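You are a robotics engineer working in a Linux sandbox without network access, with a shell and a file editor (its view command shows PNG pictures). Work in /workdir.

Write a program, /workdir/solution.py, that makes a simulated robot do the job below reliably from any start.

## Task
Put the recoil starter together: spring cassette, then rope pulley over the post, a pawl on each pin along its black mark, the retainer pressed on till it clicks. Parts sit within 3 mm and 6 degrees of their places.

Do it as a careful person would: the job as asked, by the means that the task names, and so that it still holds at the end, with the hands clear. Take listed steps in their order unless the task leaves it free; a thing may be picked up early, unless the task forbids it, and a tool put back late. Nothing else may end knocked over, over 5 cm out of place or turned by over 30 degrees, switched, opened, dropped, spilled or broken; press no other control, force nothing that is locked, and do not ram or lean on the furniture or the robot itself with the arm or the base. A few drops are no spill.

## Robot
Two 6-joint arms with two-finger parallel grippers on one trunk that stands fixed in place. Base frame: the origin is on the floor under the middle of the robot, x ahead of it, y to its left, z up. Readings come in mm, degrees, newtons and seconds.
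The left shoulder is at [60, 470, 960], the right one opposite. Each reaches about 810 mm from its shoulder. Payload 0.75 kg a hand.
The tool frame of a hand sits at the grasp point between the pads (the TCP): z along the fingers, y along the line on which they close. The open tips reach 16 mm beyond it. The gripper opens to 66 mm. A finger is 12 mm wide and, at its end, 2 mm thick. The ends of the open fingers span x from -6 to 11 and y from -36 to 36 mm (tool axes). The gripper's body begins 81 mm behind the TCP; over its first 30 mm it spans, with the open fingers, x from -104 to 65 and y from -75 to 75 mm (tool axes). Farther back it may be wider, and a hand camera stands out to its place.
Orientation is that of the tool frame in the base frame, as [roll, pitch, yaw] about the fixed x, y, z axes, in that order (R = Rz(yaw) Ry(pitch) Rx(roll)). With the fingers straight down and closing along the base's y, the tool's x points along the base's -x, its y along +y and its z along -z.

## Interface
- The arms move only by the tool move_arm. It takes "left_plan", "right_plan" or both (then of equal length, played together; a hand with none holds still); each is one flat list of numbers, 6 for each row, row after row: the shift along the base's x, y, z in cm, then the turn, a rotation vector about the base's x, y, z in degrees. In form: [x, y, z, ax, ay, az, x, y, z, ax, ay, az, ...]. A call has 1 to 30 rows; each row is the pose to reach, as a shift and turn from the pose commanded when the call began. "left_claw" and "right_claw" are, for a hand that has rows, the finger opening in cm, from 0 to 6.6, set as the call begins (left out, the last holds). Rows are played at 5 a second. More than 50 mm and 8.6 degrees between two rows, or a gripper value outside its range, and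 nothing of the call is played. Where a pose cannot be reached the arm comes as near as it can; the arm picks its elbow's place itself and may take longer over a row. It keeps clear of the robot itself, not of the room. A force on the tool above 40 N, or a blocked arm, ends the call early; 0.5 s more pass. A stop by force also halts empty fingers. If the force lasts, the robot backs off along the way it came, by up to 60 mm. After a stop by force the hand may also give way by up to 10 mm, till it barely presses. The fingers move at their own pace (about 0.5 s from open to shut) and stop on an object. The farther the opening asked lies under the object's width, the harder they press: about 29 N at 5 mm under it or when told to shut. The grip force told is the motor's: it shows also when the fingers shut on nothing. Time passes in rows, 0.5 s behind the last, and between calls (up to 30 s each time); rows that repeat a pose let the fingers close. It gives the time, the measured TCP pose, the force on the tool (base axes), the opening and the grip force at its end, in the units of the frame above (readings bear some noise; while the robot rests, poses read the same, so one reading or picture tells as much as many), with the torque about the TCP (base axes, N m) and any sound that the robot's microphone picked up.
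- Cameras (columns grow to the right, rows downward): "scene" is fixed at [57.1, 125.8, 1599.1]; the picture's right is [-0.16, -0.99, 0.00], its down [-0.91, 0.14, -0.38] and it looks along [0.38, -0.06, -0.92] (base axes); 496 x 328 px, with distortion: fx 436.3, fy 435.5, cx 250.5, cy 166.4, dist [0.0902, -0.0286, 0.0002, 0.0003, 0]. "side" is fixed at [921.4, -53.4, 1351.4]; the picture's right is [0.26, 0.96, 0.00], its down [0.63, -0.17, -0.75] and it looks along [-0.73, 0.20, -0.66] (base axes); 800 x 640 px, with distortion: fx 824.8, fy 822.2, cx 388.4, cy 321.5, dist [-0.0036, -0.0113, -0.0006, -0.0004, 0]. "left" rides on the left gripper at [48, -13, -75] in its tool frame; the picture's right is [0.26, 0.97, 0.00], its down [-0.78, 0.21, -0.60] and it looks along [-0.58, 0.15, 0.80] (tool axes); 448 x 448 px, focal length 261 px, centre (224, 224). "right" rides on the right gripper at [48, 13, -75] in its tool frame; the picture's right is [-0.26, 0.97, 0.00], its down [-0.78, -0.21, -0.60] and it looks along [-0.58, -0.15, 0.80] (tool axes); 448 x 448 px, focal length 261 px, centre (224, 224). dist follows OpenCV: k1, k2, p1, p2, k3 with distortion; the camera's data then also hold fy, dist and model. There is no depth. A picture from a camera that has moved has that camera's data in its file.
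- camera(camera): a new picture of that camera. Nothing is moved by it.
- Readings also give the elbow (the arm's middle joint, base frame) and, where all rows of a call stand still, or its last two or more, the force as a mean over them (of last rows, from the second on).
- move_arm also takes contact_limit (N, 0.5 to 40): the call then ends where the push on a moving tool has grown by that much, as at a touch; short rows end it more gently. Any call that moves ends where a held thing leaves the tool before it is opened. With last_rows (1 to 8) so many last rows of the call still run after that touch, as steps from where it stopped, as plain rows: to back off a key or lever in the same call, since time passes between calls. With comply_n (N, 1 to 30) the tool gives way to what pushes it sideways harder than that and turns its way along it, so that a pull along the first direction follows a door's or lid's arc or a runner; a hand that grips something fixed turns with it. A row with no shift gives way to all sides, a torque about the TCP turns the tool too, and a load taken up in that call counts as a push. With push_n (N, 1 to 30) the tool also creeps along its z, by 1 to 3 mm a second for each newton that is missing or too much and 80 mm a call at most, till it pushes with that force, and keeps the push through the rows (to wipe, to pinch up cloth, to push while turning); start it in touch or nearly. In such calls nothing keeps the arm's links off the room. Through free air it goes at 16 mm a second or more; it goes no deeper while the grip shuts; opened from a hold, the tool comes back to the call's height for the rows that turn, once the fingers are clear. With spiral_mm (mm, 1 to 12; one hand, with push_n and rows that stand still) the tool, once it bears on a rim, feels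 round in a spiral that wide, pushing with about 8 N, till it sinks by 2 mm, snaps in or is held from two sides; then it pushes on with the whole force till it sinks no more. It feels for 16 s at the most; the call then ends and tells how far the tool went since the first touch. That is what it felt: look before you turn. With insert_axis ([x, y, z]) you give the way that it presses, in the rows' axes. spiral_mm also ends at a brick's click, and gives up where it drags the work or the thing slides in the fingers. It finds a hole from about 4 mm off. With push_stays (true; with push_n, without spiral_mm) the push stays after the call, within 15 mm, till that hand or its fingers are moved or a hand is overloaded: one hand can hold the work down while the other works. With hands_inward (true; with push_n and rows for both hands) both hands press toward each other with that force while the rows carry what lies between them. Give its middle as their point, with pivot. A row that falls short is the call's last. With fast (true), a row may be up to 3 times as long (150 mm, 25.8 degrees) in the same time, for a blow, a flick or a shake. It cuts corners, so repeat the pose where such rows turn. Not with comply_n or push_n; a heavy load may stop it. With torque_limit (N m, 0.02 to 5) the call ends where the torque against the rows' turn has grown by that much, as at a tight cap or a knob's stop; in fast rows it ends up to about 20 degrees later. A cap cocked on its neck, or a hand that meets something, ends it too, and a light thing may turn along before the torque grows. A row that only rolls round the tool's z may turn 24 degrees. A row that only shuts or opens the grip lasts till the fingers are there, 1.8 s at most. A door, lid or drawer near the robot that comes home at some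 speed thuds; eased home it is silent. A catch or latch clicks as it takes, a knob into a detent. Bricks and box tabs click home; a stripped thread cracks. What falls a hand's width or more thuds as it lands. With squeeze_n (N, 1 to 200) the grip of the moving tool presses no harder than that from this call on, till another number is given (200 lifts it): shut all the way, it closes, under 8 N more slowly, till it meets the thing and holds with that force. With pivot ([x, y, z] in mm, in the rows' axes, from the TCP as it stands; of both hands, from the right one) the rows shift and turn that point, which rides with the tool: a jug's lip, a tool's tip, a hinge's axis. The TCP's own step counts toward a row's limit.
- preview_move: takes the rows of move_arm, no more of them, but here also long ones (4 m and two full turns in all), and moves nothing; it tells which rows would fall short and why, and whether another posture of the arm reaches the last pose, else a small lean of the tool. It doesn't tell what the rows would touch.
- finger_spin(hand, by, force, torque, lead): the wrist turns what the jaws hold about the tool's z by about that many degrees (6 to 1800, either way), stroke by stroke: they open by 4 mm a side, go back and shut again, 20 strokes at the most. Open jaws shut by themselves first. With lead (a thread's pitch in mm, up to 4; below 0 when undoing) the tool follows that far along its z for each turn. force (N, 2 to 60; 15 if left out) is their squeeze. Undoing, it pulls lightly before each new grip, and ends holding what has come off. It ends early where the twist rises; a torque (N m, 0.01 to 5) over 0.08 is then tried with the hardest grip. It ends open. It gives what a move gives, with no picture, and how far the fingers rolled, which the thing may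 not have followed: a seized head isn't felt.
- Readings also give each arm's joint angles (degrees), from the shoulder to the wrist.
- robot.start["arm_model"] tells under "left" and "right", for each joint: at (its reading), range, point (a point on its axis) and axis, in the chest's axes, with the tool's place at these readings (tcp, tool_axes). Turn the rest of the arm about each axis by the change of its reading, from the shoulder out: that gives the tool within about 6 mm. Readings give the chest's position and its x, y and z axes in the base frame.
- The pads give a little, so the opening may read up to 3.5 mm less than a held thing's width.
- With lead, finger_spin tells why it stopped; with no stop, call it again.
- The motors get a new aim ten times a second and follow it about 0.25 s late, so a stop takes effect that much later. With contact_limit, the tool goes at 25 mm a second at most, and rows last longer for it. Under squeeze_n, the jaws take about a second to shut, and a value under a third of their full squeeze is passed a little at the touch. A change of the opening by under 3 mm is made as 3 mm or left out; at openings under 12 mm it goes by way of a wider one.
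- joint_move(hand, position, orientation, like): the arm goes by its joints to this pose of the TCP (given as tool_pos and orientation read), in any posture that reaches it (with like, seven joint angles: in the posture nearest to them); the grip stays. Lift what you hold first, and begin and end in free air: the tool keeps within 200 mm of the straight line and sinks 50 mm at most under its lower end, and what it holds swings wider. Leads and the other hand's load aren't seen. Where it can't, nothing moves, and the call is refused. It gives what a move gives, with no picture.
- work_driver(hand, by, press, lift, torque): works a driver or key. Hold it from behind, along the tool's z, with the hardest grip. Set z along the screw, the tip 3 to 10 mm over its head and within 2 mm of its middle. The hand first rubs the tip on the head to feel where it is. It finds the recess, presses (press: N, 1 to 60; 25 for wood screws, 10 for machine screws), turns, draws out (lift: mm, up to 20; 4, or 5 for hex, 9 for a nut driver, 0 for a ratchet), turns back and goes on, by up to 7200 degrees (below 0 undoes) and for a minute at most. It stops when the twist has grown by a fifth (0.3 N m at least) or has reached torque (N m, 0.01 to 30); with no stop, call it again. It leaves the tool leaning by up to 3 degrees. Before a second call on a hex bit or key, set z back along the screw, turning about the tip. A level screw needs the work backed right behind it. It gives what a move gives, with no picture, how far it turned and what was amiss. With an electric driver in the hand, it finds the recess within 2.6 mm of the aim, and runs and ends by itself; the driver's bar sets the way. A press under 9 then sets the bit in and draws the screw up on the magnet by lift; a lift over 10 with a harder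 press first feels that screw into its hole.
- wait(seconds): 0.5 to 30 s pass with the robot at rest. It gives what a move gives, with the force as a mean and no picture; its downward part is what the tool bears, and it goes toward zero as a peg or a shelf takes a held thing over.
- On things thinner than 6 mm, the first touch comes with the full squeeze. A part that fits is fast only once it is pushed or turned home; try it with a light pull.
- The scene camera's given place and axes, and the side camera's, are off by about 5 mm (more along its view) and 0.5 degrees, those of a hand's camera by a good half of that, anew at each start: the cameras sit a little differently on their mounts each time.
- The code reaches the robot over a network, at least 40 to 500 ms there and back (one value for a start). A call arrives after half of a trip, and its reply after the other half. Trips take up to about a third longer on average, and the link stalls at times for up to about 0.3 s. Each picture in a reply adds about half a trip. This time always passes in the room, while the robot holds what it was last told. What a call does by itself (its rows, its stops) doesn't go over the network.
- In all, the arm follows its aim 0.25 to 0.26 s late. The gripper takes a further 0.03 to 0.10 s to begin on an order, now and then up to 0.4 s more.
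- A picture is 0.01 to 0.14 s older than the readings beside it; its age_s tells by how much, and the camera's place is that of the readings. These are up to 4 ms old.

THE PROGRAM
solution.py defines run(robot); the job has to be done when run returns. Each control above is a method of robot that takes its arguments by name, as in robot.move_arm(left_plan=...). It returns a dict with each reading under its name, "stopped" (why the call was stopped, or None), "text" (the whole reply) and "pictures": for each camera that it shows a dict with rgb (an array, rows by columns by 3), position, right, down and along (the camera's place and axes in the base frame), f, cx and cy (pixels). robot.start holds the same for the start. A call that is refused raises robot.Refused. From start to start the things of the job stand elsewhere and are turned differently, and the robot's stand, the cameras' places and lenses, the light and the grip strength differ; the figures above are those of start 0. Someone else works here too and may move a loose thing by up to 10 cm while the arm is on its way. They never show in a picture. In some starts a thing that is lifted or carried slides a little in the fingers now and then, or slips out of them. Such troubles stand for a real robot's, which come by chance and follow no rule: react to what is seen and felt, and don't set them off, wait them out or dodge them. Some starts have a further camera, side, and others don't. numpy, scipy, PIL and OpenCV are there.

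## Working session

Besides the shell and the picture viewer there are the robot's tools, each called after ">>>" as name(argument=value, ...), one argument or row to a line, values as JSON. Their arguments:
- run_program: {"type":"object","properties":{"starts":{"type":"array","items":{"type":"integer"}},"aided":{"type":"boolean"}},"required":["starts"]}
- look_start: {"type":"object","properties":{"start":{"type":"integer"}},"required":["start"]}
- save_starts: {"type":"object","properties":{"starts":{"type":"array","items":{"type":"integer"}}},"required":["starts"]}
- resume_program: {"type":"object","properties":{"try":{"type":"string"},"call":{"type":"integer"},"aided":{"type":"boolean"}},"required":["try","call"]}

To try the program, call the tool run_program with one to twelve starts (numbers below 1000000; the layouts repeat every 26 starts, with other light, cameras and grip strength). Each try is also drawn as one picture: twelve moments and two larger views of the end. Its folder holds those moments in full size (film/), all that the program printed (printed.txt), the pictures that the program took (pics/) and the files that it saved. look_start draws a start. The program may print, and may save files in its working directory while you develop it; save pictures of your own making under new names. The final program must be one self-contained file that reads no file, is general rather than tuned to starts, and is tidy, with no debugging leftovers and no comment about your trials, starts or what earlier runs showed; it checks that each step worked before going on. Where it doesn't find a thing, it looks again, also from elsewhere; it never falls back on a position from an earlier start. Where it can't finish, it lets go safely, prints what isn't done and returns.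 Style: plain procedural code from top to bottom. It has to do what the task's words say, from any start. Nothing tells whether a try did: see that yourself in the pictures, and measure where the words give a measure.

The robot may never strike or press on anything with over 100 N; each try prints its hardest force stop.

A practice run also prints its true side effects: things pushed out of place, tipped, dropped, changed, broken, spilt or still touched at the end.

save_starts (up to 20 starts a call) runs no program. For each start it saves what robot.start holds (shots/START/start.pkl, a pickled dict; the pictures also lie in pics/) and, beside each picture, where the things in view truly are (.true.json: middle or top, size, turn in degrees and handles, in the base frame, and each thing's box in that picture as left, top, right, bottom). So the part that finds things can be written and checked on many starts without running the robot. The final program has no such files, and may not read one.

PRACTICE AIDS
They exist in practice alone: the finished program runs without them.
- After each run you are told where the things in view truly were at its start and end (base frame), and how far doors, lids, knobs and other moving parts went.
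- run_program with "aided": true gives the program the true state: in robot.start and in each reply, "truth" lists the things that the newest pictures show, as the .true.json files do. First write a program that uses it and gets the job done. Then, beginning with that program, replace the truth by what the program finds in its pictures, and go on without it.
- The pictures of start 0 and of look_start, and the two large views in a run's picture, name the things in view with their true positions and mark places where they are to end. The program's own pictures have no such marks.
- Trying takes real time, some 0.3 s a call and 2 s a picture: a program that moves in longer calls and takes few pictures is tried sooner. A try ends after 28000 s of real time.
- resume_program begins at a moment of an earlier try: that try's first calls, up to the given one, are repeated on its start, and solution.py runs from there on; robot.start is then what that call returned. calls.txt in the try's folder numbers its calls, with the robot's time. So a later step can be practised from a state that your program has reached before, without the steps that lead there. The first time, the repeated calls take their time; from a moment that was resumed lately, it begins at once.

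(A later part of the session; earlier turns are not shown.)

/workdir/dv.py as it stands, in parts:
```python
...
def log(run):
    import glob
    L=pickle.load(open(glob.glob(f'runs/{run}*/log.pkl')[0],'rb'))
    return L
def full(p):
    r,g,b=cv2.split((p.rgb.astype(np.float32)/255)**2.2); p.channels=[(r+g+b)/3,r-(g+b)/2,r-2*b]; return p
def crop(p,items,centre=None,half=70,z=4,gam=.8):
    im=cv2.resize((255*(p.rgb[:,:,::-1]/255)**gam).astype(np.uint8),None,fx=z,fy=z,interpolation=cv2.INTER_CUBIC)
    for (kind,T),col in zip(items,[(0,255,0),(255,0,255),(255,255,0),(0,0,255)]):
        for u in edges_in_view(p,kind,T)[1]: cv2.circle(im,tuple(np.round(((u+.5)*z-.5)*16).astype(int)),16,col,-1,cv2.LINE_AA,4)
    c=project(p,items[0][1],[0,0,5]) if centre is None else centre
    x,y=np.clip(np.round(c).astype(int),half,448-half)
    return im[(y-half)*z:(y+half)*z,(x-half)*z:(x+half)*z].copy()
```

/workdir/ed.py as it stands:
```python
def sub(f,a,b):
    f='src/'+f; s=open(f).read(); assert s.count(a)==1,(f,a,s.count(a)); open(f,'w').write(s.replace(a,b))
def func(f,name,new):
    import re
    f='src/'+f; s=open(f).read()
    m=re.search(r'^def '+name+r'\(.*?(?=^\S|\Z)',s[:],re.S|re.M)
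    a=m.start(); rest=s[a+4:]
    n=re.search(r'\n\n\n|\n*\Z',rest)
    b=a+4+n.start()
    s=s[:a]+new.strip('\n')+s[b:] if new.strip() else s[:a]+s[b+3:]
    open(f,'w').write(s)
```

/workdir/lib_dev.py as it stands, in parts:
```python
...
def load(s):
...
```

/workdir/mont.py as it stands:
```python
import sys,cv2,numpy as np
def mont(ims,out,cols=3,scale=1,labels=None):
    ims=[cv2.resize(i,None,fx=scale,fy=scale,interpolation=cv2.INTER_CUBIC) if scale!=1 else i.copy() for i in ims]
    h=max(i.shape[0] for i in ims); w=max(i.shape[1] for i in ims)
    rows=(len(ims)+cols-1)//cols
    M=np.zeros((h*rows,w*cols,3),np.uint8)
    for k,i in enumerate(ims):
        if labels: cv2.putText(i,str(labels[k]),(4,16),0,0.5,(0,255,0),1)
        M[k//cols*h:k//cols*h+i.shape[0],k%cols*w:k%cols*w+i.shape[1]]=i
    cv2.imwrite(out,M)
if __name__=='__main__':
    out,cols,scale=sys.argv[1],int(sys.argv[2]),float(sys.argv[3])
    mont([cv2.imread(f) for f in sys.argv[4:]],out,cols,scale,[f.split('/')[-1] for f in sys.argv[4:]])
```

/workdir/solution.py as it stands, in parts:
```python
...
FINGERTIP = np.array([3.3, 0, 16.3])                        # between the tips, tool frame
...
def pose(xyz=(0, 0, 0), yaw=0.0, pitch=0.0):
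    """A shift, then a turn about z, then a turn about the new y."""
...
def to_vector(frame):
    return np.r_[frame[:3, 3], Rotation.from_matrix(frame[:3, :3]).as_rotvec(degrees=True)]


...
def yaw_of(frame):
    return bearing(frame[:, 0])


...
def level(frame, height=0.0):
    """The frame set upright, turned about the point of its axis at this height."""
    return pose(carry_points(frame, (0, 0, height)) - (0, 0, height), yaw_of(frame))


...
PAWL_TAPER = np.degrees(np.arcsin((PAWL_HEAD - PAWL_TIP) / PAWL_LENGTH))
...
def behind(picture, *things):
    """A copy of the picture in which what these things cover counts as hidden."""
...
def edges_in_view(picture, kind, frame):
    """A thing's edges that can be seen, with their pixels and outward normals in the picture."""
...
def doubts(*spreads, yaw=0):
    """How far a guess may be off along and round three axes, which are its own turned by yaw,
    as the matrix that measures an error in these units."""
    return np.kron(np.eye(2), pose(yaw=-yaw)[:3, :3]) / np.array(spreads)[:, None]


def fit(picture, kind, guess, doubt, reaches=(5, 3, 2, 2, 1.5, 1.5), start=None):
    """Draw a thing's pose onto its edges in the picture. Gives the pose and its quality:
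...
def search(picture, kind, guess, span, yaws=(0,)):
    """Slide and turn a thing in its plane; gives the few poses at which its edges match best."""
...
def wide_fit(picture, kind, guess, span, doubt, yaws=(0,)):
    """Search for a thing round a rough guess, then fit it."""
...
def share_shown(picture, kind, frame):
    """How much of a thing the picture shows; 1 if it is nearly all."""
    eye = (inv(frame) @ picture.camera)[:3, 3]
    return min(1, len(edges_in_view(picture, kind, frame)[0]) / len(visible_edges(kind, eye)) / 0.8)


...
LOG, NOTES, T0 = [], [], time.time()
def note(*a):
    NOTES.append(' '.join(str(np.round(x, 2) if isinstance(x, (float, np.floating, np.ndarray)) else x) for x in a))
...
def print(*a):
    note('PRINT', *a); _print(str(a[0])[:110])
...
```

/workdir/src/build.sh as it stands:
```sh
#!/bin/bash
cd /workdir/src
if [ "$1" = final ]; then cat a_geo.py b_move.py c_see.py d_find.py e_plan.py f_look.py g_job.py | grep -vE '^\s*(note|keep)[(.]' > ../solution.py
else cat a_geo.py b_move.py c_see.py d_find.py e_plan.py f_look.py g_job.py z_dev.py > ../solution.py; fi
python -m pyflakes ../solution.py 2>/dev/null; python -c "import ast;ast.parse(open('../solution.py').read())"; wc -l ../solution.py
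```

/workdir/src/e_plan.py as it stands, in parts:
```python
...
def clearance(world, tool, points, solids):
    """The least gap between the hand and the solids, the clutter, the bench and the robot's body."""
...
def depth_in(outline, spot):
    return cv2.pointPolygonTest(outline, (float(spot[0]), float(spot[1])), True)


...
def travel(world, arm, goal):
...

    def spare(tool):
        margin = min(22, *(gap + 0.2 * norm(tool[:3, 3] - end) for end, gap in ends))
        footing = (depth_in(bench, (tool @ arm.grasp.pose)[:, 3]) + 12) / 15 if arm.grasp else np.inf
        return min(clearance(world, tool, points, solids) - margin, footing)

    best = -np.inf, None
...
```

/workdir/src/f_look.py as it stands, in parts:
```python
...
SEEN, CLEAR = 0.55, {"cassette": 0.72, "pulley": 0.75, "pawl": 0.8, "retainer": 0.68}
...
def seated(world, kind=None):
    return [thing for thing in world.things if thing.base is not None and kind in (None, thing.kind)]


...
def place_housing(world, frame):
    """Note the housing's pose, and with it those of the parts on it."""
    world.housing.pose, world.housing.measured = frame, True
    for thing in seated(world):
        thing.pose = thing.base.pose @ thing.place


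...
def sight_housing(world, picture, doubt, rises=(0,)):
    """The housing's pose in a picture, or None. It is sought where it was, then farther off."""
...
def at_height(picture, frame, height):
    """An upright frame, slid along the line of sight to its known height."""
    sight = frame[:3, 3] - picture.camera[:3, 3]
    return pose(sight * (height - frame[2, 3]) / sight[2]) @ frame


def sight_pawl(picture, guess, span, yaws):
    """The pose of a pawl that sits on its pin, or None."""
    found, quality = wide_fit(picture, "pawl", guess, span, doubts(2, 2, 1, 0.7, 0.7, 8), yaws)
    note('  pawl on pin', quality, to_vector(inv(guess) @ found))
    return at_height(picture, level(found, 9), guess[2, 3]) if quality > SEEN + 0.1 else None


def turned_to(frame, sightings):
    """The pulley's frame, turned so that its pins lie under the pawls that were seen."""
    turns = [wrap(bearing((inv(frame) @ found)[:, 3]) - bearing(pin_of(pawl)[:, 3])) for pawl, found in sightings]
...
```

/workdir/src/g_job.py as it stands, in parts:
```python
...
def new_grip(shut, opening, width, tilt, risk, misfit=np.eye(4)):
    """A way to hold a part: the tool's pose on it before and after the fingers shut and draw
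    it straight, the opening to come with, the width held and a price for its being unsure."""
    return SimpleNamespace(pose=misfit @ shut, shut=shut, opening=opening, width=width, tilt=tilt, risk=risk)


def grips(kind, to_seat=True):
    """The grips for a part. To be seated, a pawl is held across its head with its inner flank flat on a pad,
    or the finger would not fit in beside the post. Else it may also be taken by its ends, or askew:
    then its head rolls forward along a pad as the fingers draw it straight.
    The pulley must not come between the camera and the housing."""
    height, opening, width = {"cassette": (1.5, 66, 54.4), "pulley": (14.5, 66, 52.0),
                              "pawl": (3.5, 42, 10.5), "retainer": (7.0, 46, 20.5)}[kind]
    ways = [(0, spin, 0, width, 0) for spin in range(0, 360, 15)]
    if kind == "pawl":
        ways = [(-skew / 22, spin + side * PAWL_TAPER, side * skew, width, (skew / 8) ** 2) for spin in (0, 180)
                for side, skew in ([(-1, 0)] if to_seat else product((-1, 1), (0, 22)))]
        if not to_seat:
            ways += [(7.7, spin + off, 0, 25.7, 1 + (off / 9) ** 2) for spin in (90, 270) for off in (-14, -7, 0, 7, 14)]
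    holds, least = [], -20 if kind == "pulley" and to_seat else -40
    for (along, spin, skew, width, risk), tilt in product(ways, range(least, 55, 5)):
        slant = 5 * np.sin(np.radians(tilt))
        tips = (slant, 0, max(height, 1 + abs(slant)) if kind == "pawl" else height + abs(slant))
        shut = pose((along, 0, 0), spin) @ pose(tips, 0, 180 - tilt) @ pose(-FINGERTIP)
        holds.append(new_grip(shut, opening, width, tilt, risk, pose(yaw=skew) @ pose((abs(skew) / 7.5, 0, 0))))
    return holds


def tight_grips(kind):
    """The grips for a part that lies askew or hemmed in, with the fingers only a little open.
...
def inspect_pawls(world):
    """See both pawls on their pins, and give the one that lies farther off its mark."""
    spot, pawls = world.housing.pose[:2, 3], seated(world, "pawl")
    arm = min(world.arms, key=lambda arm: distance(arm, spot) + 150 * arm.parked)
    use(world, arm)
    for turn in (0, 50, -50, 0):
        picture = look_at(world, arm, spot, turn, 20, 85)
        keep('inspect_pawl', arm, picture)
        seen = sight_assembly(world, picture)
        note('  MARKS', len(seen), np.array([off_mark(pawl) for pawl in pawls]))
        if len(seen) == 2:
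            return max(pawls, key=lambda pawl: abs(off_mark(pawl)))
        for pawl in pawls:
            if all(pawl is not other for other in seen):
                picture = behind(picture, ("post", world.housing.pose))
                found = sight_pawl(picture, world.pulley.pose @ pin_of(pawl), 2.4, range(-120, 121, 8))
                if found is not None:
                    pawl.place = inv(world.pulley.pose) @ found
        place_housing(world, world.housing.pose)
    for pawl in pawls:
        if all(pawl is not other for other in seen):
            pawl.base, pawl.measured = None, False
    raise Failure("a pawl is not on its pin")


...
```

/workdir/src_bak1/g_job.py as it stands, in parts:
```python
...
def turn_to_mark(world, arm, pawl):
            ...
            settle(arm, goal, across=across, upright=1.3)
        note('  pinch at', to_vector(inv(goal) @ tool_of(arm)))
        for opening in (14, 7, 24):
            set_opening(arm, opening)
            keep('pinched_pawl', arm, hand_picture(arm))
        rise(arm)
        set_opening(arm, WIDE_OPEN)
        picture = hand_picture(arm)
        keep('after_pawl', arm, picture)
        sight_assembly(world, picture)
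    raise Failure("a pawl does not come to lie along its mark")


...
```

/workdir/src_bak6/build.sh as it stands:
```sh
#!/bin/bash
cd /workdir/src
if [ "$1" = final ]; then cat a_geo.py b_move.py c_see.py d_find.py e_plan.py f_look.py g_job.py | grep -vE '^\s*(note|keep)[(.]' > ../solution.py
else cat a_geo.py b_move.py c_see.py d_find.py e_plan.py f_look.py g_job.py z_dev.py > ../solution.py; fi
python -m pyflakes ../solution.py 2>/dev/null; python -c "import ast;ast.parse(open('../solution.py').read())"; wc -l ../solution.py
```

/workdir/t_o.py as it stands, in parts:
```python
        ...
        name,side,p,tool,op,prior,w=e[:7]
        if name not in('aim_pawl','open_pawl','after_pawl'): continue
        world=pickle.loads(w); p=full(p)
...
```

```bash
cd /workdir && cat src/d_find.py src/z_dev.py; cat q.sh r.sh dv.py v3.py
```

```text
# ------------------------------------------------------------------ finding things

CELL = 2.0
GRID = np.stack(np.meshgrid(np.arange(160, 820, CELL), np.arange(-440, 560, CELL), indexing="ij"), -1)


def within(spot, radius):
    return norm(GRID - spot, axis=2) < radius


def plan_view(picture, height):
    """What lies at a height over the bench, as seen from above: its lightness, its redness and
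    its blueness, each against the usual value, and the share of it that the picture shows."""
    points = np.dstack([GRID, np.full(GRID.shape[:2], BENCH_HEIGHT + height)])
    pixels = project(picture, np.eye(4), points).astype(np.float32)
    sight = points - picture.camera[:3, 3]
    shown = cv2.remap(1 - picture.hidden, pixels, None, cv2.INTER_NEAREST) > 0
    shown &= (sight @ picture.camera[:3, 2] > 40) & (-sight[..., 2] > 0.35 * norm(sight, axis=2))
    blur = 0.9 * picture.focal[0] / (picture.camera[2, 3] - BENCH_HEIGHT)
    colours = np.log(cv2.GaussianBlur(picture.rgb.astype(np.float32), (0, 0), blur) + 4)
    red, green, blue = cv2.split(cv2.remap(colours, pixels, None, cv2.INTER_LINEAR))
    layers = [(red + green + blue) / 3, red - green, blue - green]
    if shown.any():
        layers = [layer - np.median(layer[shown]) for layer in layers]
    return [layer * shown for layer in layers] + [shown.astype(np.float32)]


def stencil(radius):
    steps = CELL * np.arange(-(radius // CELL), radius // CELL + 1)
    return np.stack(np.meshgrid(steps, steps, indexing="ij"), -1)


def ring_mean(layer, inner, outer):
    distance = norm(stencil(outer), axis=2)
    kernel = (distance >= inner) & (distance <= outer)
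    return cv2.filter2D(layer, -1, kernel / kernel.sum())


def ramp(layer, low, high):
    return np.clip((layer - low) / (high - low), 0, 1)


def stands_out(layer, inner, outer, gap):
    """By how much a ring or disc exceeds its surroundings, even their higher parts."""
    around = [ring_mean(value, outer + gap, outer + gap + 8) for value in (layer, layer ** 2)]
    return ring_mean(layer, inner, outer) - around[0] - 0.7 * np.sqrt(np.maximum(around[1] - around[0] ** 2, 0))


def red_paint(view):
    return ramp(view[1] + view[2].clip(max=0), 0.1, 0.35)


def black_paint(view):
    return ramp(-view[0], 0.1, 0.5) * (1 - red_paint(view))


def likeness(picture, kind):
    """How much each spot of the bench looks like a kind of thing; about 1 for a clear one."""
    light, red, blue, shown = view = plan_view(picture, {"housing": 14, "pulley": 23}.get(kind, 7))
    if kind == "housing":
        paint = red_paint(view) + 0.3 * (1 - shown)
        return (ring_mean(paint, 47, 58) - ring_mean(paint, 70, 82)) / 0.75
    if kind == "retainer":
        return stands_out(ramp(-blue - red.clip(min=0), 0, 0.4), 8, 18, 8) / 0.7
    if kind == "pawl":
        return stands_out(ramp(np.minimum(1.5 * red, -blue), 0, 0.5), 0, 6, 11) / 0.6
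    if kind == "cassette":
        steel = stands_out((blue - red).clip(-0.05, 0.2), 9, 24, 8) / 0.1
        return np.minimum(steel, 1) * (0.4 + 0.6 * ramp(ring_mean(light, 11, 20) - ring_mean(light, 0, 5), -0.05, 0.2))
    spots, light = stencil(26), light.clip(-1, 0.5)
    inside = norm(spots, axis=2) <= 26
    spread = np.sqrt(np.maximum(ring_mean(light ** 2, 0, 26) - ring_mean(light, 0, 26) ** 2, 0) + 0.02)
    best = 0
    for yaw in range(0, 180, 15):
        marks = [(0, 0, 7.6)] + [(*(pose(yaw=yaw) @ pin @ (x, 0, 0, 1))[:2], radius)
                                 for pin in PINS for x, _, radius, _, _ in BODY["pawl"]]
        white = np.min([norm(spots - (x, y), axis=2) > radius for x, y, radius in marks], 0)
        kernel = inside * (white - white[inside].mean()) / white[inside].std() / inside.sum()
        best = np.maximum(best, cv2.filter2D(light, -1, kernel))
    return best / spread / 0.7


def clutter_likeness(picture):
    """Evidence for and against the bottle, the funnel and a carton at each spot."""
    foot, middle, shoulder, cap = (plan_view(picture, height) for height in (6, 72, 135, 194))
    disc = (norm(stencil(30), axis=2) <= 30).astype(np.uint8)

    def solid(view):
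        return cv2.morphologyEx(red_paint(view), cv2.MORPH_CLOSE, disc)

    def brown(view):
        return ramp(view[1] - view[2], 0, 0.25) * (1 - red_paint(view))

    def vote(colour, view, radius):
        return ring_mean((2 * colour(view) - 1) * view[3], 0, radius)

    return {"bottle": (sum(vote(solid, view, 34) for view in (foot, middle, shoulder)) + vote(black_paint, cap, 16)) / 4,
            "funnel": vote(red_paint, foot, 44) - 2 * ring_mean(solid(foot), 52, 62),
            "carton": (vote(brown, foot, 52) + vote(brown, middle, 52)) / 2}


def handle_yaw(picture, spot):
    """The housing's yaw, from the black starter handle at its side."""
    view = plan_view(picture, 18)
    black = black_paint(view) * ramp(-view[0], 0.3, 1)
    outward = norm(GRID - spot, axis=2)
    near = (outward > 66) & (outward < 90)
    ways = (GRID - spot)[near] / outward[near, None]
    return max(range(0, 360, 5), key=lambda yaw: black[near][ways @ heading(yaw + 90) > 0.93].sum())


def peaks(scores, spacing, least, count=4):
    """The best spots of a map, in their order, as pairs of score and place."""
    scores, found = scores.copy(), []
    while len(found) < count and scores.max() > least:
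        spot = GRID.reshape(-1, 2)[scores.argmax()]
        found.append((scores.max(), spot))
        scores[within(spot, spacing)] = 0
    return found




import pickle, time, traceback, os
np.set_printoptions(precision=2, suppress=True, linewidth=200)
LOG, NOTES, T0 = [], [], time.time()
def note(*a):
    NOTES.append(' '.join(str(np.round(x, 2) if isinstance(x, (float, np.floating, np.ndarray)) else x) for x in a))
note.moves = []
def keep(name, arm, picture):
    LOG.append((name, arm.side, SimpleNamespace(**{k: v for k, v in vars(picture).items() if k != 'channels'}), tool_of(arm), arm.opening, arm.grasp and arm.grasp.prior, snap(WORLD[0])))
    note(f'  [{len(LOG) - 1} {name} t={arm.reply["time"]}]')
def snap(world):
    robot = world.robot
    world.robot = None
    for arm in world.arms: arm.robot = None; arm.reply = {k: v for k, v in arm.reply.items() if k != 'pictures'}
    data = pickle.dumps(world)
    world.robot = robot
    for arm in world.arms: arm.robot = robot
    return data
class Counted:
    def __init__(self, robot): self._r, self.n = robot, 0
    def __getattr__(self, name):
        value = getattr(self._r, name)
        if name in ('start', 'Refused'): return value
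        def call(**k):
            self.n += 1
            reply = value(**k)
            heard = [l for l in reply['text'].split('\n') if l.startswith(('heard', 'stopped'))]
            if heard: note('   HEARD', self.n, reply.get('time'), heard)
            return reply
        return call
_run, _print, _new_world, _install, WORLD = run, print, new_world, install, []
def print(*a):
    note('PRINT', *a); _print(str(a[0])[:110])
def new_world(robot):
    if robot.start['time'] > 1:
        path = open('/workdir/resume.txt').read().strip()
        world = pickle.load(open('/workdir/runs/' + path, 'rb')); world.robot = robot
        robot.n = int(path.split('_')[-1][:-4])
        for arm in world.arms: arm.robot = robot
        if world.clutter.shape[1] == 4: world.clutter = np.c_[world.clutter, [-np.inf] * len(world.clutter)]
    else:
        world = _new_world(robot)
    WORLD.append(world)
    return world
def install(world, kind):
    open(f'w_{kind}_{world.robot.n}.pkl', 'wb').write(snap(world))
    note('INSTALL', kind, 'call', world.robot.n)
    if kind == 'pawl' and DROPS.get('edge') and world.failures == 0: on_edge(world, DROPS['edge'].pop(0))
    if kind == 'pawl' and DROPS.get('grips'): return try_grips(world)
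    _install(world, kind)
def try_grips(world):
    while DROPS['grips']:
        risk, tilt = DROPS['grips'].pop(0)
        thing = find(world, 'pawl')
        arm = handiest_arm(world, thing.pose[:2, 3]); use(world, arm); thing = find(world, 'pawl')
        world.failures = 0
        grip = min([g for g in grips('pawl', False) if abs(g.risk - risk) < 0.05], key=lambda g: min(pick_price(world, arm, thing, g), 999) + abs(g.tilt - tilt))
        note('TRY', grip.risk, grip.tilt, yaw_of(grip.pose), pick_price(world, arm, thing, grip))
        take(world, arm, thing, grip)
        note('RESULT', to_vector(grip.shut @ arm.grasp.pose))
        solids = cylinders(others(world, thing))
        nxt = DROPS['grips'][0] if DROPS['grips'] else (risk, tilt)
        nexts = [g for g in grips('pawl', False) if abs(g.risk - nxt[0]) < 0.05 and g.tilt == nxt[1]]
        spots = sorted(free_spots(world, thing), key=lambda s: abs(distance(arm, s) - (470 + 4 * max(nxt[1], 0))))[:8]
        frame = min([pose((*s, BENCH_HEIGHT), y) for s in spots for y in range(0, 360, 15)], key=lambda f: cost(world, arm, f @ inv(arm.grasp.pose), HAND_POINTS, solids) + min(cost(world, arm, f @ g.pose, HAND_POINTS, solids) for g in nexts) + 2 * world.chance.random())
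        put_down(world, arm, frame)
    world.failures = 99; raise Failure('experiment over')
def on_edge(world, yaw):
    thing = find(world, 'pawl')
    arm = handiest_arm(world, thing.pose[:2, 3]); use(world, arm); thing = find(world, 'pawl')
    grip = min([g for g in grips('pawl', False) if g.width > 20 and g.tilt == -35], key=lambda g: pick_price(world, arm, thing, g))
    take(world, arm, thing, grip)
    def at(spot, y):
        tool = pose((0, 0, 0), y, 180 - 45)
        return pose(np.r_[spot, BENCH_HEIGHT + 6] - carry_points(tool @ arm.grasp.pose, (7.7, 0, 4.5))) @ tool
    solids = cylinders(others(world, thing))
    tool = min([at(s, y) for s in free_spots(world, thing) for y in range(0, 360, 20)], key=lambda t: cost(world, arm, t, HAND_POINTS, solids) + yaw * world.chance.random())
    held = tool @ arm.grasp.pose; spot = held[:2, 3]
    note('DROP edge', spot, lean_of(held))
    put_down(world, arm, tool @ arm.grasp.pose)
    thing.pose = pose((*spot, BENCH_HEIGHT))
    open(f'w_edge_{world.robot.n}.pkl', 'wb').write(snap(world))
DROPS = eval(open('/workdir/drops.txt').read() or '{}')
_insert = insert
def insert(world, arm, base, place):
    thing = arm.grasp.thing
    if not DROPS.get(thing.kind): return _insert(world, arm, base, place)
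    r, way, height, side = DROPS[thing.kind].pop(0)
    tool = base.pose @ place @ inv(arm.grasp.pose)
    if r is None: spot = min(free_spots(world, thing), key=lambda s: abs(distance(arm, s) - 450) + 0.2 * norm(s - thing.home[:2, 3]))
    else: spot = world.housing.pose[:2, 3] + r * heading(way + yaw_of(base.pose @ place))
    tools = [pose(yaw=yaw) @ tool @ from_vector((0, 0, 0, side, 0, 0)) for yaw in ((0,) if r is not None else range(0, 360, 15))]
    tools = [pose(np.r_[spot, BENCH_HEIGHT + height] - (t @ arm.grasp.pose)[:3, 3]) @ t for t in tools]
    tool = min(tools, key=lambda t: cost(world, arm, t, HAND_POINTS, cylinders(others(world, thing))))
    travel(world, arm, tool)
    note('DROP', thing.kind, r, way, height, side, 'call', world.robot.n)
    set_opening(arm, min(66, arm.opening + 16))
    arm.robot.wait(seconds=1.0)
    keep('drop_' + thing.kind, arm, hand_picture(arm))
    world.failures = 0
    raise Failure('dropped for practice')
def run(robot):
    try:
        _run(Counted(robot))
    except Exception:
        note(traceback.format_exc()); raise
    finally:
        note('real', time.time() - T0, 'cpu', time.process_time())
        pickle.dump(LOG, open('log.pkl', 'wb')); pickle.dump(note.moves, open('moves.pkl', 'wb')); open('notes.txt', 'w').write('\n'.join(NOTES) + '\n')
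#!/bin/bash
for r in "$@"; do echo "== $r"; grep -E '^(PLAN|DROP|RESCUE|  ASKEW|PRINT|INSTALL|PINCH|  (ROLL|MARKS|LOWERED|CHECK|UNSETTLED|width)|   HEARD|real|view 4)' runs/$r/notes.txt | tr -s ' ' | cut -c1-170; done
#!/bin/bash
grep -vE '^    (z|way) |^  (housing q|pulley|by pawl|pawl on|lined|held|loose|push|\[.*(aim|pinch|held|open|after))|^ (clutter|survey)|^(mount|view)' runs/$1*/notes.txt | tr -s ' ' | cut -c1-170 | sed -n "${2:-1},${3:-60}p"
import sys,pickle,cv2,numpy as np
import solution as s
from solution import *
from mont import mont
from builtins import print
np.set_printoptions(precision=2,suppress=True,linewidth=200)
def log(run):
    import glob
    L=pickle.load(open(glob.glob(f'runs/{run}*/log.pkl')[0],'rb'))
    return L
def full(p):
    r,g,b=cv2.split((p.rgb.astype(np.float32)/255)**2.2); p.channels=[(r+g+b)/3,r-(g+b)/2,r-2*b]; return p
def crop(p,items,centre=None,half=70,z=4,gam=.8):
    im=cv2.resize((255*(p.rgb[:,:,::-1]/255)**gam).astype(np.uint8),None,fx=z,fy=z,interpolation=cv2.INTER_CUBIC)
    for (kind,T),col in zip(items,[(0,255,0),(255,0,255),(255,255,0),(0,0,255)]):
        for u in edges_in_view(p,kind,T)[1]: cv2.circle(im,tuple(np.round(((u+.5)*z-.5)*16).astype(int)),16,col,-1,cv2.LINE_AA,4)
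    c=project(p,items[0][1],[0,0,5]) if centre is None else centre
    x,y=np.clip(np.round(c).astype(int),half,448-half)
    return im[(y-half)*z:(y+half)*z,(x-half)*z:(x+half)*z].copy()
from dv import *
L=log(sys.argv[1]); ims=[]
for i in [int(a) for a in sys.argv[2].split(',')]:
    name,side,p,tool,op,prior=L[i][:6]
    im=(255*(p.rgb[:,:,::-1]/255)**.8).astype(np.uint8).copy()
    cv2.putText(im,f'{i} {name} {op}',(5,15),0,.5,(0,255,255),1); ims.append(im)
mont(ims,'pics/m.png',3)
```

```bash
cd /workdir && cp -r src src_bak7 && cat > _e.py <<'EOF'
from ed import *
func('g_job.py','grips','''
def grips(kind, to_seat=True):
    """The grips for a part. To be seated, a pawl is held across its head with its inner flank flat on a pad,
    or the finger would not fit in beside the post. Else a leaning hand may also take it askew: its head rolls
    forward along a pad as the fingers draw it straight. Its round ends give the poorest hold.
    The pulley must not come between the camera and the housing."""
    height, opening, width = {"cassette": (1.5, 66, 54.4), "pulley": (14.5, 66, 52.0),
                              "pawl": (3.5, 42, 10.5), "retainer": (7.0, 46, 20.5)}[kind]
    ways = [(0, spin, 0, width, 0) for spin in range(0, 360, 15)]
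    if kind == "pawl":
        ways = [(-skew / 22, spin + side * PAWL_TAPER, side * skew, width, (skew / 15) ** 2) for spin in (0, 180)
                for side, skew in ([(-1, 0)] if to_seat else product((-1, 1), (0, 22)))]
    if kind == "pawl" and not to_seat:
        ways += [(7.7, spin + off, 0, 25.7, 9 + (off / 9) ** 2) for spin in (90, 270) for off in range(-14, 15, 7)]
    holds, least = [], -20 if kind == "pulley" and to_seat else -40
    for (along, spin, skew, width, risk), tilt in product(ways, range(least, 55, 5)):
        slant = 5 * np.sin(np.radians(tilt))
        tips = (slant, 0, max(height, 1 + abs(slant)) if kind == "pawl" else height + abs(slant))
        shut = pose((along, 0, 0), spin) @ pose(tips, 0, 180 - tilt) @ pose(-FINGERTIP)
        if skew == 0 or abs(tilt) >= 20:
            holds.append(new_grip(shut, opening, width, tilt, risk, pose(yaw=skew) @ pose((abs(skew) / 7.5, 0, 0))))
    return holds
''')
sub('g_job.py','''        if kind == "pawl":
            height = roll_to_mark''','''        if kind == "pawl" and height < 5:
            height = roll_to_mark''')
sub('e_plan.py','''    def spare(tool):
        margin = min(22, *(gap + 0.2 * norm(tool[:3, 3] - end) for end, gap in ends))
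        footing = (depth_in(bench, (tool @ arm.grasp.pose)[:, 3]) + 12) / 15 if arm.grasp else np.inf
        return min(clearance(world, tool, points, solids) - margin, footing)
''','''    def footing(tool):
        return depth_in(bench, (tool @ arm.grasp.pose)[:, 3]) if arm.grasp else np.inf

    def spare(tool):
        margin = min(22, *(gap + 0.2 * norm(tool[:3, 3] - end) for end, gap in ends))
        inward = footing(tool) - min(0, footing(start), footing(goal))
        return min(clearance(world, tool, points, solids) - margin, (inward + 12) / 15)
''')
func('f_look.py','sight_pawl','''
def sight_pawl(picture, guess, span, yaws):
    """The pose of a pawl that sits on its pin, or None."""
    fits = [fit(picture, "pawl", candidate, doubts(2, 2, 1, 0.7, 0.7, 8))
            for candidate in search(picture, "pawl", guess, span, yaws)]
    found, quality = max(fits, key=lambda seen: seen[1] * len(edges_in_view(picture, "pawl", seen[0])[0]))
    note('  pawl on pin', quality, to_vector(inv(guess) @ found))
    return at_height(picture, level(found, 9), guess[2, 3]) if quality > SEEN + 0.1 else None
''')
EOF
python _e.py && src/build.sh && cat > _t.py <<'EOF'
from dv import *
import glob,pickle
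import solution as s
def old(picture, guess, span, yaws):
    found, quality = wide_fit(picture, "pawl", guess, span, doubts(2, 2, 1, 0.7, 0.7, 8), yaws)
    return found,quality
def new(picture, guess, span, yaws):
    fits = [fit(picture, "pawl", candidate, doubts(2, 2, 1, 0.7, 0.7, 8))
            for candidate in search(picture, "pawl", guess, span, yaws)]
    return max(fits, key=lambda seen: seen[1] * len(edges_in_view(picture, "pawl", seen[0])[0]))
n=0;d=0
for r in sorted(glob.glob('runs/048_*')+glob.glob('runs/045_*')):
    L=pickle.load(open(r+'/log.pkl','rb'))
    for i,(name,side,p,tool,op,prior,w) in enumerate(L):
        if not name.startswith(('aim_pawl','aim_ret','inspect','pinch','after_pawl')): continue
        w=pickle.loads(w)
        if not seated(w,'pawl'): continue
        p=full(p)
        arm=[a for a in w.arms if a.side==side][0]
        if arm.grasp: p=behind(p,(arm.grasp.thing.kind,tool@arm.grasp.pose))
        h=sight_housing(w,p,doubts(8,8,1,.5,.5,5))
        if h is None: continue
        place_housing(w,level(h,46))
        p=behind(p,('post',w.housing.pose))
        for pw in seated(w,'pawl'):
            a=old(p,pw.pose,4.8,range(-30,31,6)); b=new(p,pw.pose,4.8,range(-30,31,6)); n+=1
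            v=to_vector(inv(a[0])@b[0])
            if (a[1]>.65)!=(b[1]>.65) or (a[1]>.65 and (abs(v[5])>1 or norm(v[:2])>.4)):
                print(r[5:],i,name,'old %.2f'%a[1],to_vector(inv(pw.pose)@a[0])[[0,1,5]],'new %.2f'%b[1],to_vector(inv(pw.pose)@b[0])[[0,1,5]]); d+=1
print(n,d)
EOF
time python _t.py
```

```text
1905 ../solution.py
045_start147 43 aim_pawl old 0.78 [ 0.85  0.71 11.75] new 0.75 [  0.84   0.72 -17.86]
048_start156 81 pinch_pawl old 0.71 [ 0.17 -0.07  0.54] new 0.70 [  0.12  -0.06 -31.27]
048_start162 64 aim_retainer old 0.74 [ 0.03  0.68 -0.17] new 0.72 [-0.23  0.01  0.21]
048_start165 42 after_pawl old 0.76 [  0.55   1.88 -28.37] new 0.69 [ 0.52  1.85 -4.45]
497 4
real	0m55.976s
user	0m55.120s
sys	0m0.948s
```

```bash
cd /workdir && cat > _t.py <<'EOF'
from dv import *
import glob,pickle
ims=[]
for r,i in (('045_start147',43),('048_start156',81),('048_start165',42)):
    name,side,p,tool,op,prior,w=pickle.load(open('runs/'+r+'/log.pkl','rb'))[i]
    w=pickle.loads(w); p=full(p)
    arm=[a for a in w.arms if a.side==side][0]
    if arm.grasp: p=behind(p,(arm.grasp.thing.kind,tool@arm.grasp.pose))
    h=sight_housing(w,p,doubts(8,8,1,.5,.5,5)); place_housing(w,level(h,46))
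    p=behind(p,('post',w.housing.pose))
    for pw in seated(w,'pawl'):
        fits=[fit(p,'pawl',c,doubts(2,2,1,.7,.7,8)) for c in search(p,'pawl',pw.pose,4.8,range(-30,31,6))]
        print(r,[(round(q,2),len(edges_in_view(p,'pawl',f)[0]),to_vector(inv(pw.pose)@f)[[0,1,5]]) for f,q in fits])
        if fits[0][1]<.85: ims.append(crop(p,[('pawl',f) for f,q in fits],half=45,z=6))
mont(ims,'pics/m.png',3)
EOF
python _t.py
```

```text
045_start147 [(np.float64(0.75), 28, array([  0.84,   0.72, -17.86])), (np.float64(0.78), 27, array([ 0.85,  0.71, 11.75])), (np.float64(0.36), 45, array([-2.55, -7.23, 31.99]))]
048_start156 [(np.float64(0.91), 75, array([-0.14, -0.02, -0.19])), (np.float64(0.46), 71, array([-3.27, -0.89,  1.5 ])), (np.float64(0.64), 51, array([  0.19,   0.1 , -30.05]))]
048_start156 [(np.float64(0.71), 34, array([ 0.17, -0.07,  0.54])), (np.float64(0.59), 34, array([ 0.11, -0.09, 29.15])), (np.float64(0.7), 37, array([  0.12,  -0.06, -31.27]))]
048_start165 [(np.float64(0.69), 55, array([ 0.52,  1.85, -4.45])), (np.float64(0.76), 45, array([  0.55,   1.88, -28.37])), (np.float64(0.38), 52, array([ 2.77, -0.16,  7.92]))]
```

View /workdir/pics/m.png

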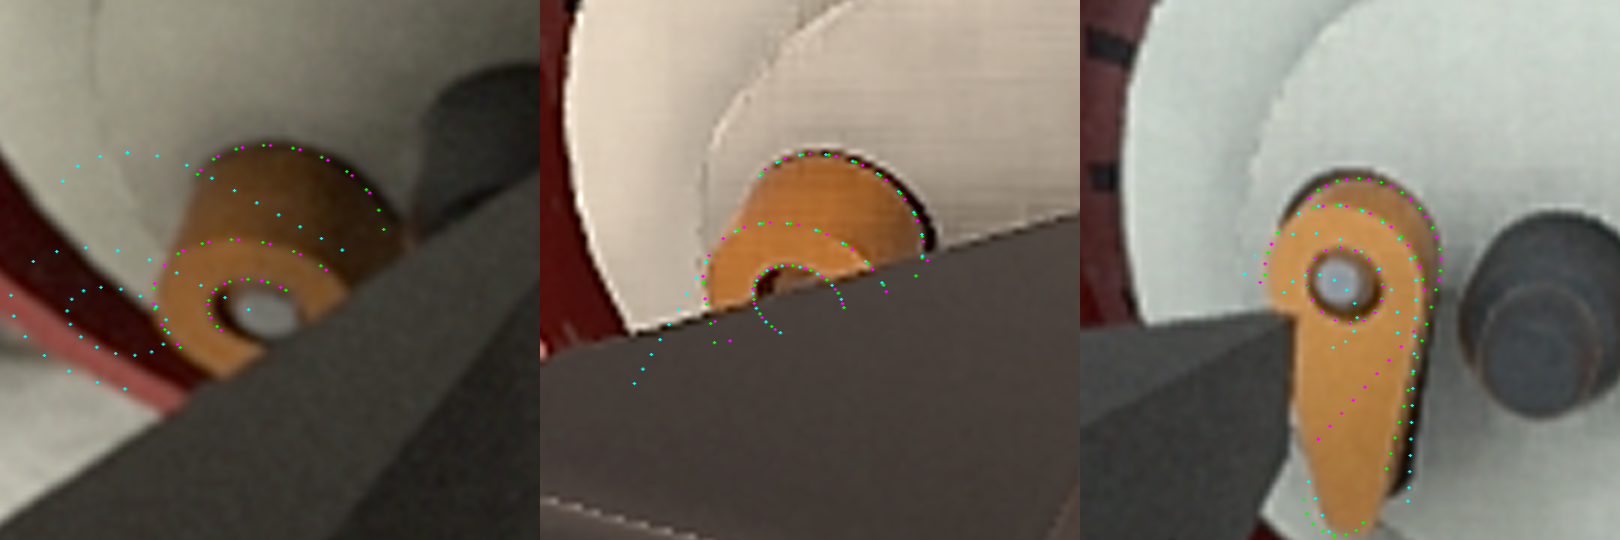

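```bash
cd /workdir && cat > _e.py <<'EOF'
from ed import *
func('f_look.py','sight_pawl','''
def sight_pawl(picture, guess, span, yaws):
    """The pose of a pawl that sits on its pin, or None. Its head alone does not show how it is turned,
    so a turn has to be borne out by clearly more edges."""
    def merit(found, quality):
        return quality * len(edges_in_view(picture, "pawl", found)[0]) * max(0.8, 1 - abs(yaw_of(inv(guess) @ found)) / 75)

    fits = [fit(picture, "pawl", candidate, doubts(2, 2, 1, 0.7, 0.7, 8))
            for candidate in search(picture, "pawl", guess, span, yaws) + search(picture, "pawl", guess, span)[:1]]
    found, quality = max(fits, key=lambda seen: merit(*seen))
    note('  pawl on pin', quality, to_vector(inv(guess) @ found))
    return at_height(picture, level(found, 9), guess[2, 3]) if quality > SEEN + 0.1 else None
''')
EOF
python _e.py && src/build.sh && cat > _t.py <<'EOF'
from dv import *
import glob,pickle
import solution as s
def old(picture, guess, span, yaws):
    found, quality = wide_fit(picture, "pawl", guess, span, doubts(2, 2, 1, 0.7, 0.7, 8), yaws)
    return found,quality
n=0;d=0
for r in sorted(glob.glob('runs/048_*')+glob.glob('runs/045_*')):
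    L=pickle.load(open(r+'/log.pkl','rb'))
    for i,(name,side,p,tool,op,prior,w) in enumerate(L):
        if not name.startswith(('aim_pawl','aim_ret','inspect','pinch','after_pawl')): continue
        w=pickle.loads(w)
        if not seated(w,'pawl'): continue
        p=full(p)
        arm=[a for a in w.arms if a.side==side][0]
        if arm.grasp: p=behind(p,(arm.grasp.thing.kind,tool@arm.grasp.pose))
        h=sight_housing(w,p,doubts(8,8,1,.5,.5,5))
        if h is None: continue
        place_housing(w,level(h,46))
        p=behind(p,('post',w.housing.pose))
        for pw in seated(w,'pawl'):
            a=old(p,pw.pose,4.8,range(-30,31,6)); b=sight_pawl(p,pw.pose,4.8,range(-30,31,6)); n+=1
            if b is None:
                if a[1]>.65: print(r,i,'lost',a[1])
                continue
            v=to_vector(inv(a[0])@b)
            if (a[1]<=.65) or (abs(v[5])>1 or norm(v[:2])>.8):
                print(r[5:],i,name,'old %.2f'%a[1],to_vector(inv(pw.pose)@a[0])[[0,1,5]],'new',s.NOTES[-1]); d+=1
print(n,d)
EOF
time python _t.py; python dry.py 'range(0,6)' | tail -15
```

```text
1909 ../solution.py
045_start143 66 aim_retainer old 0.95 [ 0.01 -0.21 24.  ] new   pawl on pin 0.9 [ 0.13 -0.24 -0.09 -0.07 -0.03 -0.51]
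045_start143 66 aim_retainer old 0.73 [-1.67  0.09 -1.  ] new   pawl on pin 0.71 [ 0.04  0.33  0.17  0.12  0.01 -0.84]
045_start145 47 aim_pawl old 0.85 [-0.17  0.29 10.63] new   pawl on pin 0.86 [-0.17  0.33  0.04  0.06  0.11  1.24]
045_start146 46 pinch_pawl old 0.76 [ 0.04 -0.03 11.68] new   pawl on pin 0.81 [ 0.02 -0.01 -0.03 -0.06  0.    0.22]
045_start146 47 pinch_pawl old 0.85 [  0.14  -0.04 -12.43] new   pawl on pin 0.76 [ 0.18 -0.07 -0.12  0.04 -0.04  0.15]
045_start147 43 aim_pawl old 0.78 [ 0.85  0.71 11.75] new   pawl on pin 0.75 [ 0.84  0.71  0.05  0.    0.1  -0.39]
045_start151 47 aim_pawl old 0.75 [-0.    0.01 -6.01] new   pawl on pin 0.88 [ 0.07 -0.13 -0.26 -0.41  0.27 -0.72]
045_start151 65 pinch_pawl old 0.80 [-0.13 -0.09  9.43] new   pawl on pin 0.8 [-0.1  -0.08 -0.09 -0.11  0.21 -1.42]
045_start154 69 aim_pawl old 0.69 [ 0.01  0.06 -6.97] new   pawl on pin 0.82 [-0.02  0.02 -0.06 -0.16  0.26 -0.15]
045_start154 73 after_pawl old 0.67 [ 0.74  0.83 -5.52] new   pawl on pin 0.79 [ 0.78  0.82 -0.06  0.01  0.15 -0.39]
048_start155 62 pinch_pawl old 0.67 [ 0.05 -0.05 -6.33] new   pawl on pin 0.99 [-0.32  0.1  -0.43  0.26  0.06 -0.06]
048_start155 68 aim_retainer old 0.77 [ 0.05 -0.16  6.2 ] new   pawl on pin 0.91 [ 0.05 -0.14 -0.07 -0.08  0.14 -0.14]
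048_start156 91 aim_retainer old 0.79 [ 0.06 -0.14  0.4 ] new   pawl on pin 0.79 [-2.02 -0.47  0.03 -0.03 -0.02  0.33]
048_start158 67 pinch_pawl old 0.71 [ 0.14 -0.05 18.07] new   pawl on pin 0.73 [ 0.15 -0.07 -0.2  -0.12 -0.02  0.75]
048_start159 45 aim_pawl old 0.91 [0.31 0.56 5.41] new   pawl on pin 0.83 [ 0.27  0.61 -0.09 -0.09 -0.05  0.22]
048_start159 61 inspect_pawl old 0.71 [-1.09  0.54  2.52] new   pawl on pin 0.72 [-1.02  0.52 -0.05 -0.15  0.1  -0.07]
048_start160 38 aim_pawl old 0.82 [ 0.01 -0.13 10.16] new   pawl on pin 0.88 [-0.   -0.17 -0.23 -0.15  0.04  0.15]
048_start160 39 aim_pawl old 0.89 [ -0.04   0.11 -22.02] new   pawl on pin 0.94 [-0.01 -0.04 -0.15 -0.15 -0.02 -1.12]
048_start164 74 pinch_pawl old 0.70 [ 0.13 -0.01 -3.5 ] new   pawl on pin 0.93 [-0.2  -0.08 -0.29 -0.03  0.05  0.08]
048_start164 74 pinch_pawl old 0.71 [ 0.44 -0.23 22.3 ] new   pawl on pin 0.68 [-0.25  0.02  0.07 -0.09  0.14 -5.42]
048_start165 42 after_pawl old 0.76 [  0.55   1.88 -28.37] new   pawl on pin 0.69 [ 0.52  1.85 -0.09 -0.03  0.07 -4.45]
048_start166 57 pinch_pawl old 0.71 [ 0.04  0.12 -7.41] new   pawl on pin 0.96 [-0.18  0.25 -0.59  0.36  0.05 -0.12]
497 22
     PLAN pawl 1 right tilt 0 w 10 seat [-17. 0.] [58. 44. 91. -0. 45. 7.]
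     PLAN pawl 1 right tilt -5 w 10 seat [17. 0.] [ 48. 38. 105. -1. 42. -7.]
     PINCH -0 right 16 yaw -15 [ 47. 47. 76. -4. 61. -38.]
     PINCH -0 right 15 yaw 180 [ 48. 56. 57. -4. 70. -52.]
     PLAN retainer 0 right tilt 0 w 20 seat [0. 0.] [ 34. 36. 107. -0. 36. 4.]
5 ok housing [515. 105.] rows 1595 cpu 4 carton 99 out 0 ways []
     PLAN cassette 1 left tilt 10 w 54 seat [0. 0.] [-28. 34. 116. 12. 22. -39.]
     PLAN pulley 1 left tilt 10 w 52 seat [0. 0.] [-47. 33. 114. 2. 24. -5.]
     PLAN pawl 8 left tilt -40 w 10 relay [380. 140.] [-48. 68. 51. 25. 24. 145.]
     PLAN pawl 1 left tilt 5 w 10 seat [17. 0.] [-44. 43. 94. -7. 42. 72.]
     PLAN pawl 6 right tilt 30 w 10 relay [380. 120.] [ 45. 65. 52. -33. 50. 74.]
     PLAN pawl 2 left tilt -10 w 10 seat [-17. 0.] [-43. 48. 84. -12. 52. -64.]
     PINCH 1 left 16 yaw -15 [-42. 58. 55. 11. 56. 135.]
     PINCH -0 left 15 yaw -0 [-40. 54. 61. 5. 62. -55.]
     PLAN retainer 1 left tilt 10 w 20 seat [0. 0.] [-51. 51. 76. 5. 44. -24.]
real	1m5.935s
user	1m5.188s
sys	0m0.629s
```

```bash
cd /workdir && cat > _t.py <<'EOF'
from dv import *
import glob,pickle
import solution as s
rows=[];ims=[]
for r in sorted(glob.glob('runs/048_*')+glob.glob('runs/045_*')+glob.glob('runs/038_*')):
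    L=pickle.load(open(r+'/log.pkl','rb'))
    for i,(name,side,p,tool,op,prior,w) in enumerate(L):
        if not name.startswith(('inspect')): continue
        w=pickle.loads(w)
        p=full(p)
        h=sight_housing(w,p,doubts(8,8,1,.5,.5,5))
        if h is None: continue
        place_housing(w,level(h,46))
        p=behind(p,('post',w.housing.pose))
        for pw in seated(w,'pawl'):
            b=sight_pawl(p,pw.pose,4.8,range(-30,31,6)); q=float(s.NOTES[-1].split()[3])
            sh=share_shown(p,'pawl',b) if b is not None else 0
            rows.append((q,sh))
            if q<.8 or sh<.95:
                print(r[5:],i,q,round(sh,2))
                if b is not None and len(ims)<6: ims.append(crop(p,[('pawl',b)],half=50,z=5))
rows=np.array(rows); print(len(rows),np.percentile(rows,[1,5,25,50],axis=0))
mont(ims,'pics/m.png',3)
EOF
time python _t.py
```

```text
038_start105 48 0.77 1
038_start106 59 0.98 0.79
038_start107 51 0.77 1
038_start107 55 0.74 1
038_start107 59 0.79 1
038_start107 59 0.71 1
038_start108 50 0.76 1
038_start108 54 0.76 1
038_start108 54 0.66 1
038_start108 58 0.79 1
038_start111 61 0.79 1
038_start112 55 0.79 1
038_start114 48 0.68 1
038_start114 48 0.75 1
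038_start114 52 0.66 1
038_start114 52 0.79 1
045_start143 62 0.79 1
045_start145 55 0.76 1
045_start147 52 0.96 0.91
045_start150 45 0.91 0.87
045_start152 50 0.89 0.87
045_start153 50 0.79 1
048_start158 64 0.8 0.72
048_start159 49 0.72 1
048_start159 61 0.72 1
048_start160 43 0.76 1
048_start163 54 0.79 1
048_start164 71 0.79 1
048_start164 71 0.76 1
048_start164 75 0.71 1
048_start164 75 0.76 1
048_start164 79 0.79 1
048_start164 79 0.73 1
048_start165 49 0.78 1
048_start166 56 0.79 1
158 [[0.67 0.83]
 [0.74 1.  ]
 [0.82 1.  ]
 [0.91 1.  ]]
real	0m18.261s
user	0m17.302s
sys	0m0.867s
```

View /workdir/pics/m.png

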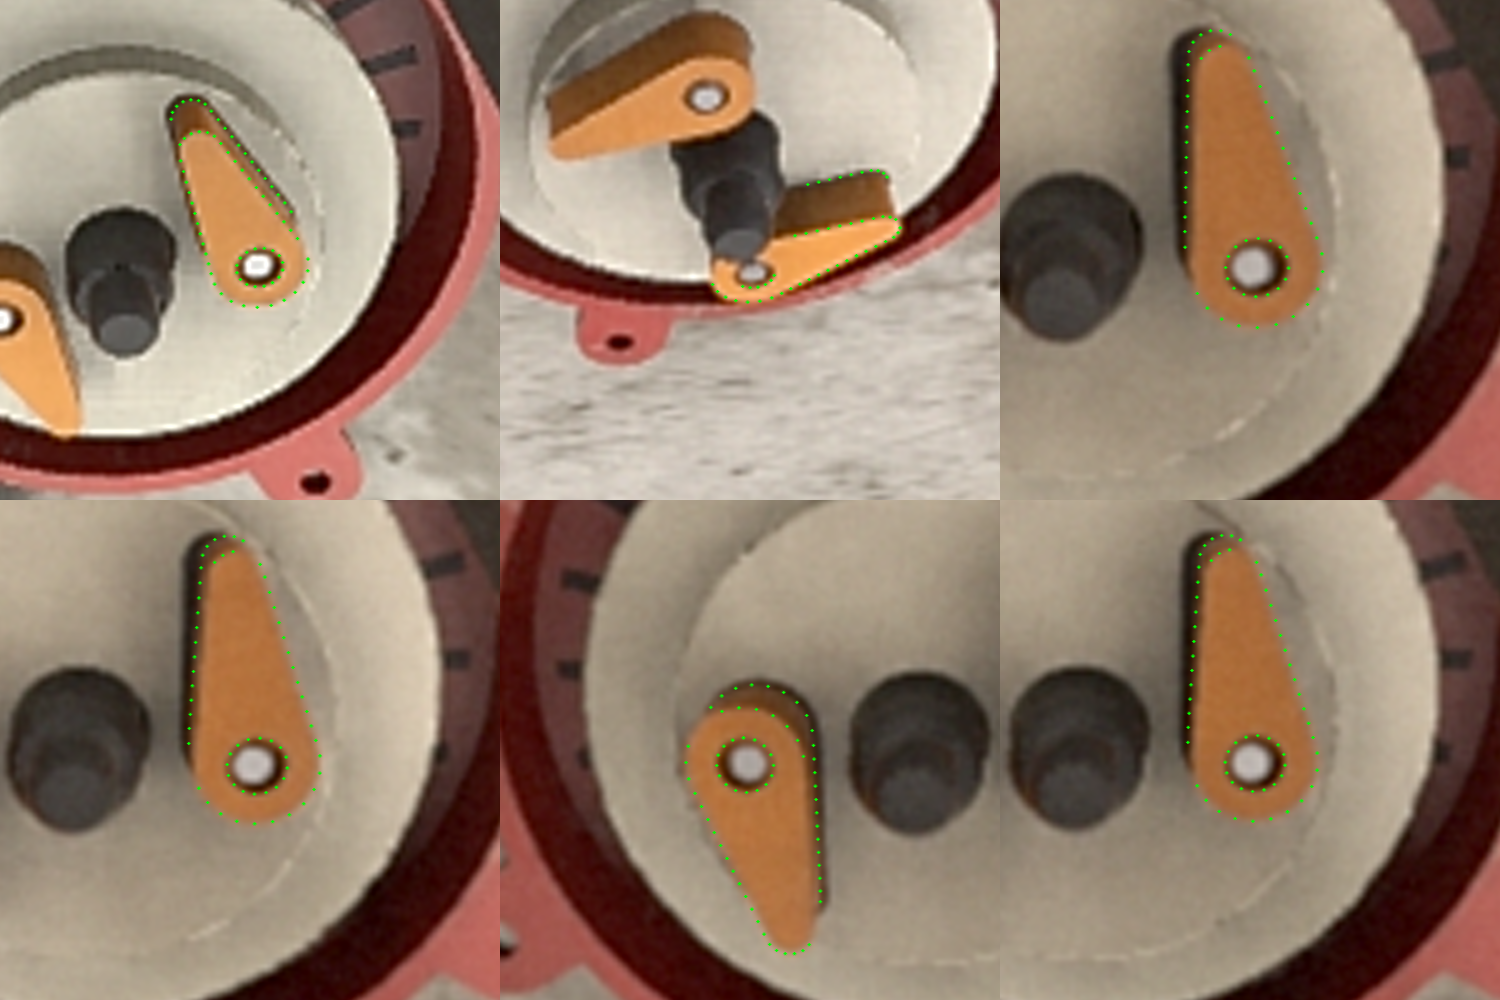

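```bash
cd /workdir && cat > _e.py <<'EOF'
from ed import *
sub('f_look.py','''        return quality * len(edges_in_view(picture, "pawl", found)[0]) * max(0.8, 1 - abs(yaw_of(inv(guess) @ found)) / 75)
''','''        turn = yaw_of(inv(guess) @ found)
        return quality * len(edges_in_view(picture, "pawl", found)[0]) * max(0.8, 1 - (turn / 25) ** 2)
''')
EOF
python _e.py && src/build.sh && cat drops.txt
```

```text
1910 ../solution.py
```

>>> run_program(
  starts=[128],
)

```text
start 128: the program ran to its end; ended at 530 s after 331 calls; force stops 0; side effects: none; picture: runs/049_start128/film.png
truly, at the start (base frame, mm): starter housing middle [457.0, 80.0, 729.0], turned -36.0 degrees; spring cassette middle [428.0, 257.0, 707.0], turned 64.0 degrees; rope pulley middle [327.0, 192.0, 718.0], turned -88.0 degrees; starter pawl middle [396.0, -64.0, 706.0], turned -171.0 degrees; starter pawl middle [429.0, -110.0, 706.0], turned 79.0 degrees; retainer middle [582.0, -28.0, 709.0], turned -61.0 degrees; fuel bottle cap middle [495.0, 354.0, 886.0], turned -45.0 degrees; fuel bottle middle [495.0, 354.0, 797.0], turned -45.0 degrees; funnel middle [608.0, 269.0, 752.0], turned -45.0 degrees; hose clips carton middle [686.0, 113.0, 737.0], turned -31.0 degrees
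truly, at the end (base frame, mm): starter housing middle [455.0, 78.0, 729.0], turned -36.0 degrees; spring cassette middle [449.0, 69.0, 711.0], turned 103.0 degrees; rope pulley middle [449.0, 69.0, 732.0], turned -142.0 degrees; starter pawl middle [442.0, 54.0, 743.0], turned -129.0 degrees; starter pawl middle [457.0, 85.0, 743.0], turned 50.0 degrees; retainer middle [448.0, 69.0, 756.0], turned -49.0 degrees; fuel bottle cap middle [495.0, 354.0, 886.0], turned -45.0 degrees; fuel bottle middle [495.0, 354.0, 797.0], turned -45.0 degrees; index card middle [495.0, 636.0, 703.0], turned -39.0 degrees
truly, parts that move: parts scale tare button slides from 0 (shut) to 2 (open) mm: -0 at the start, -0 to -0 on the way, -0 at the end
The starter is assembled.
```

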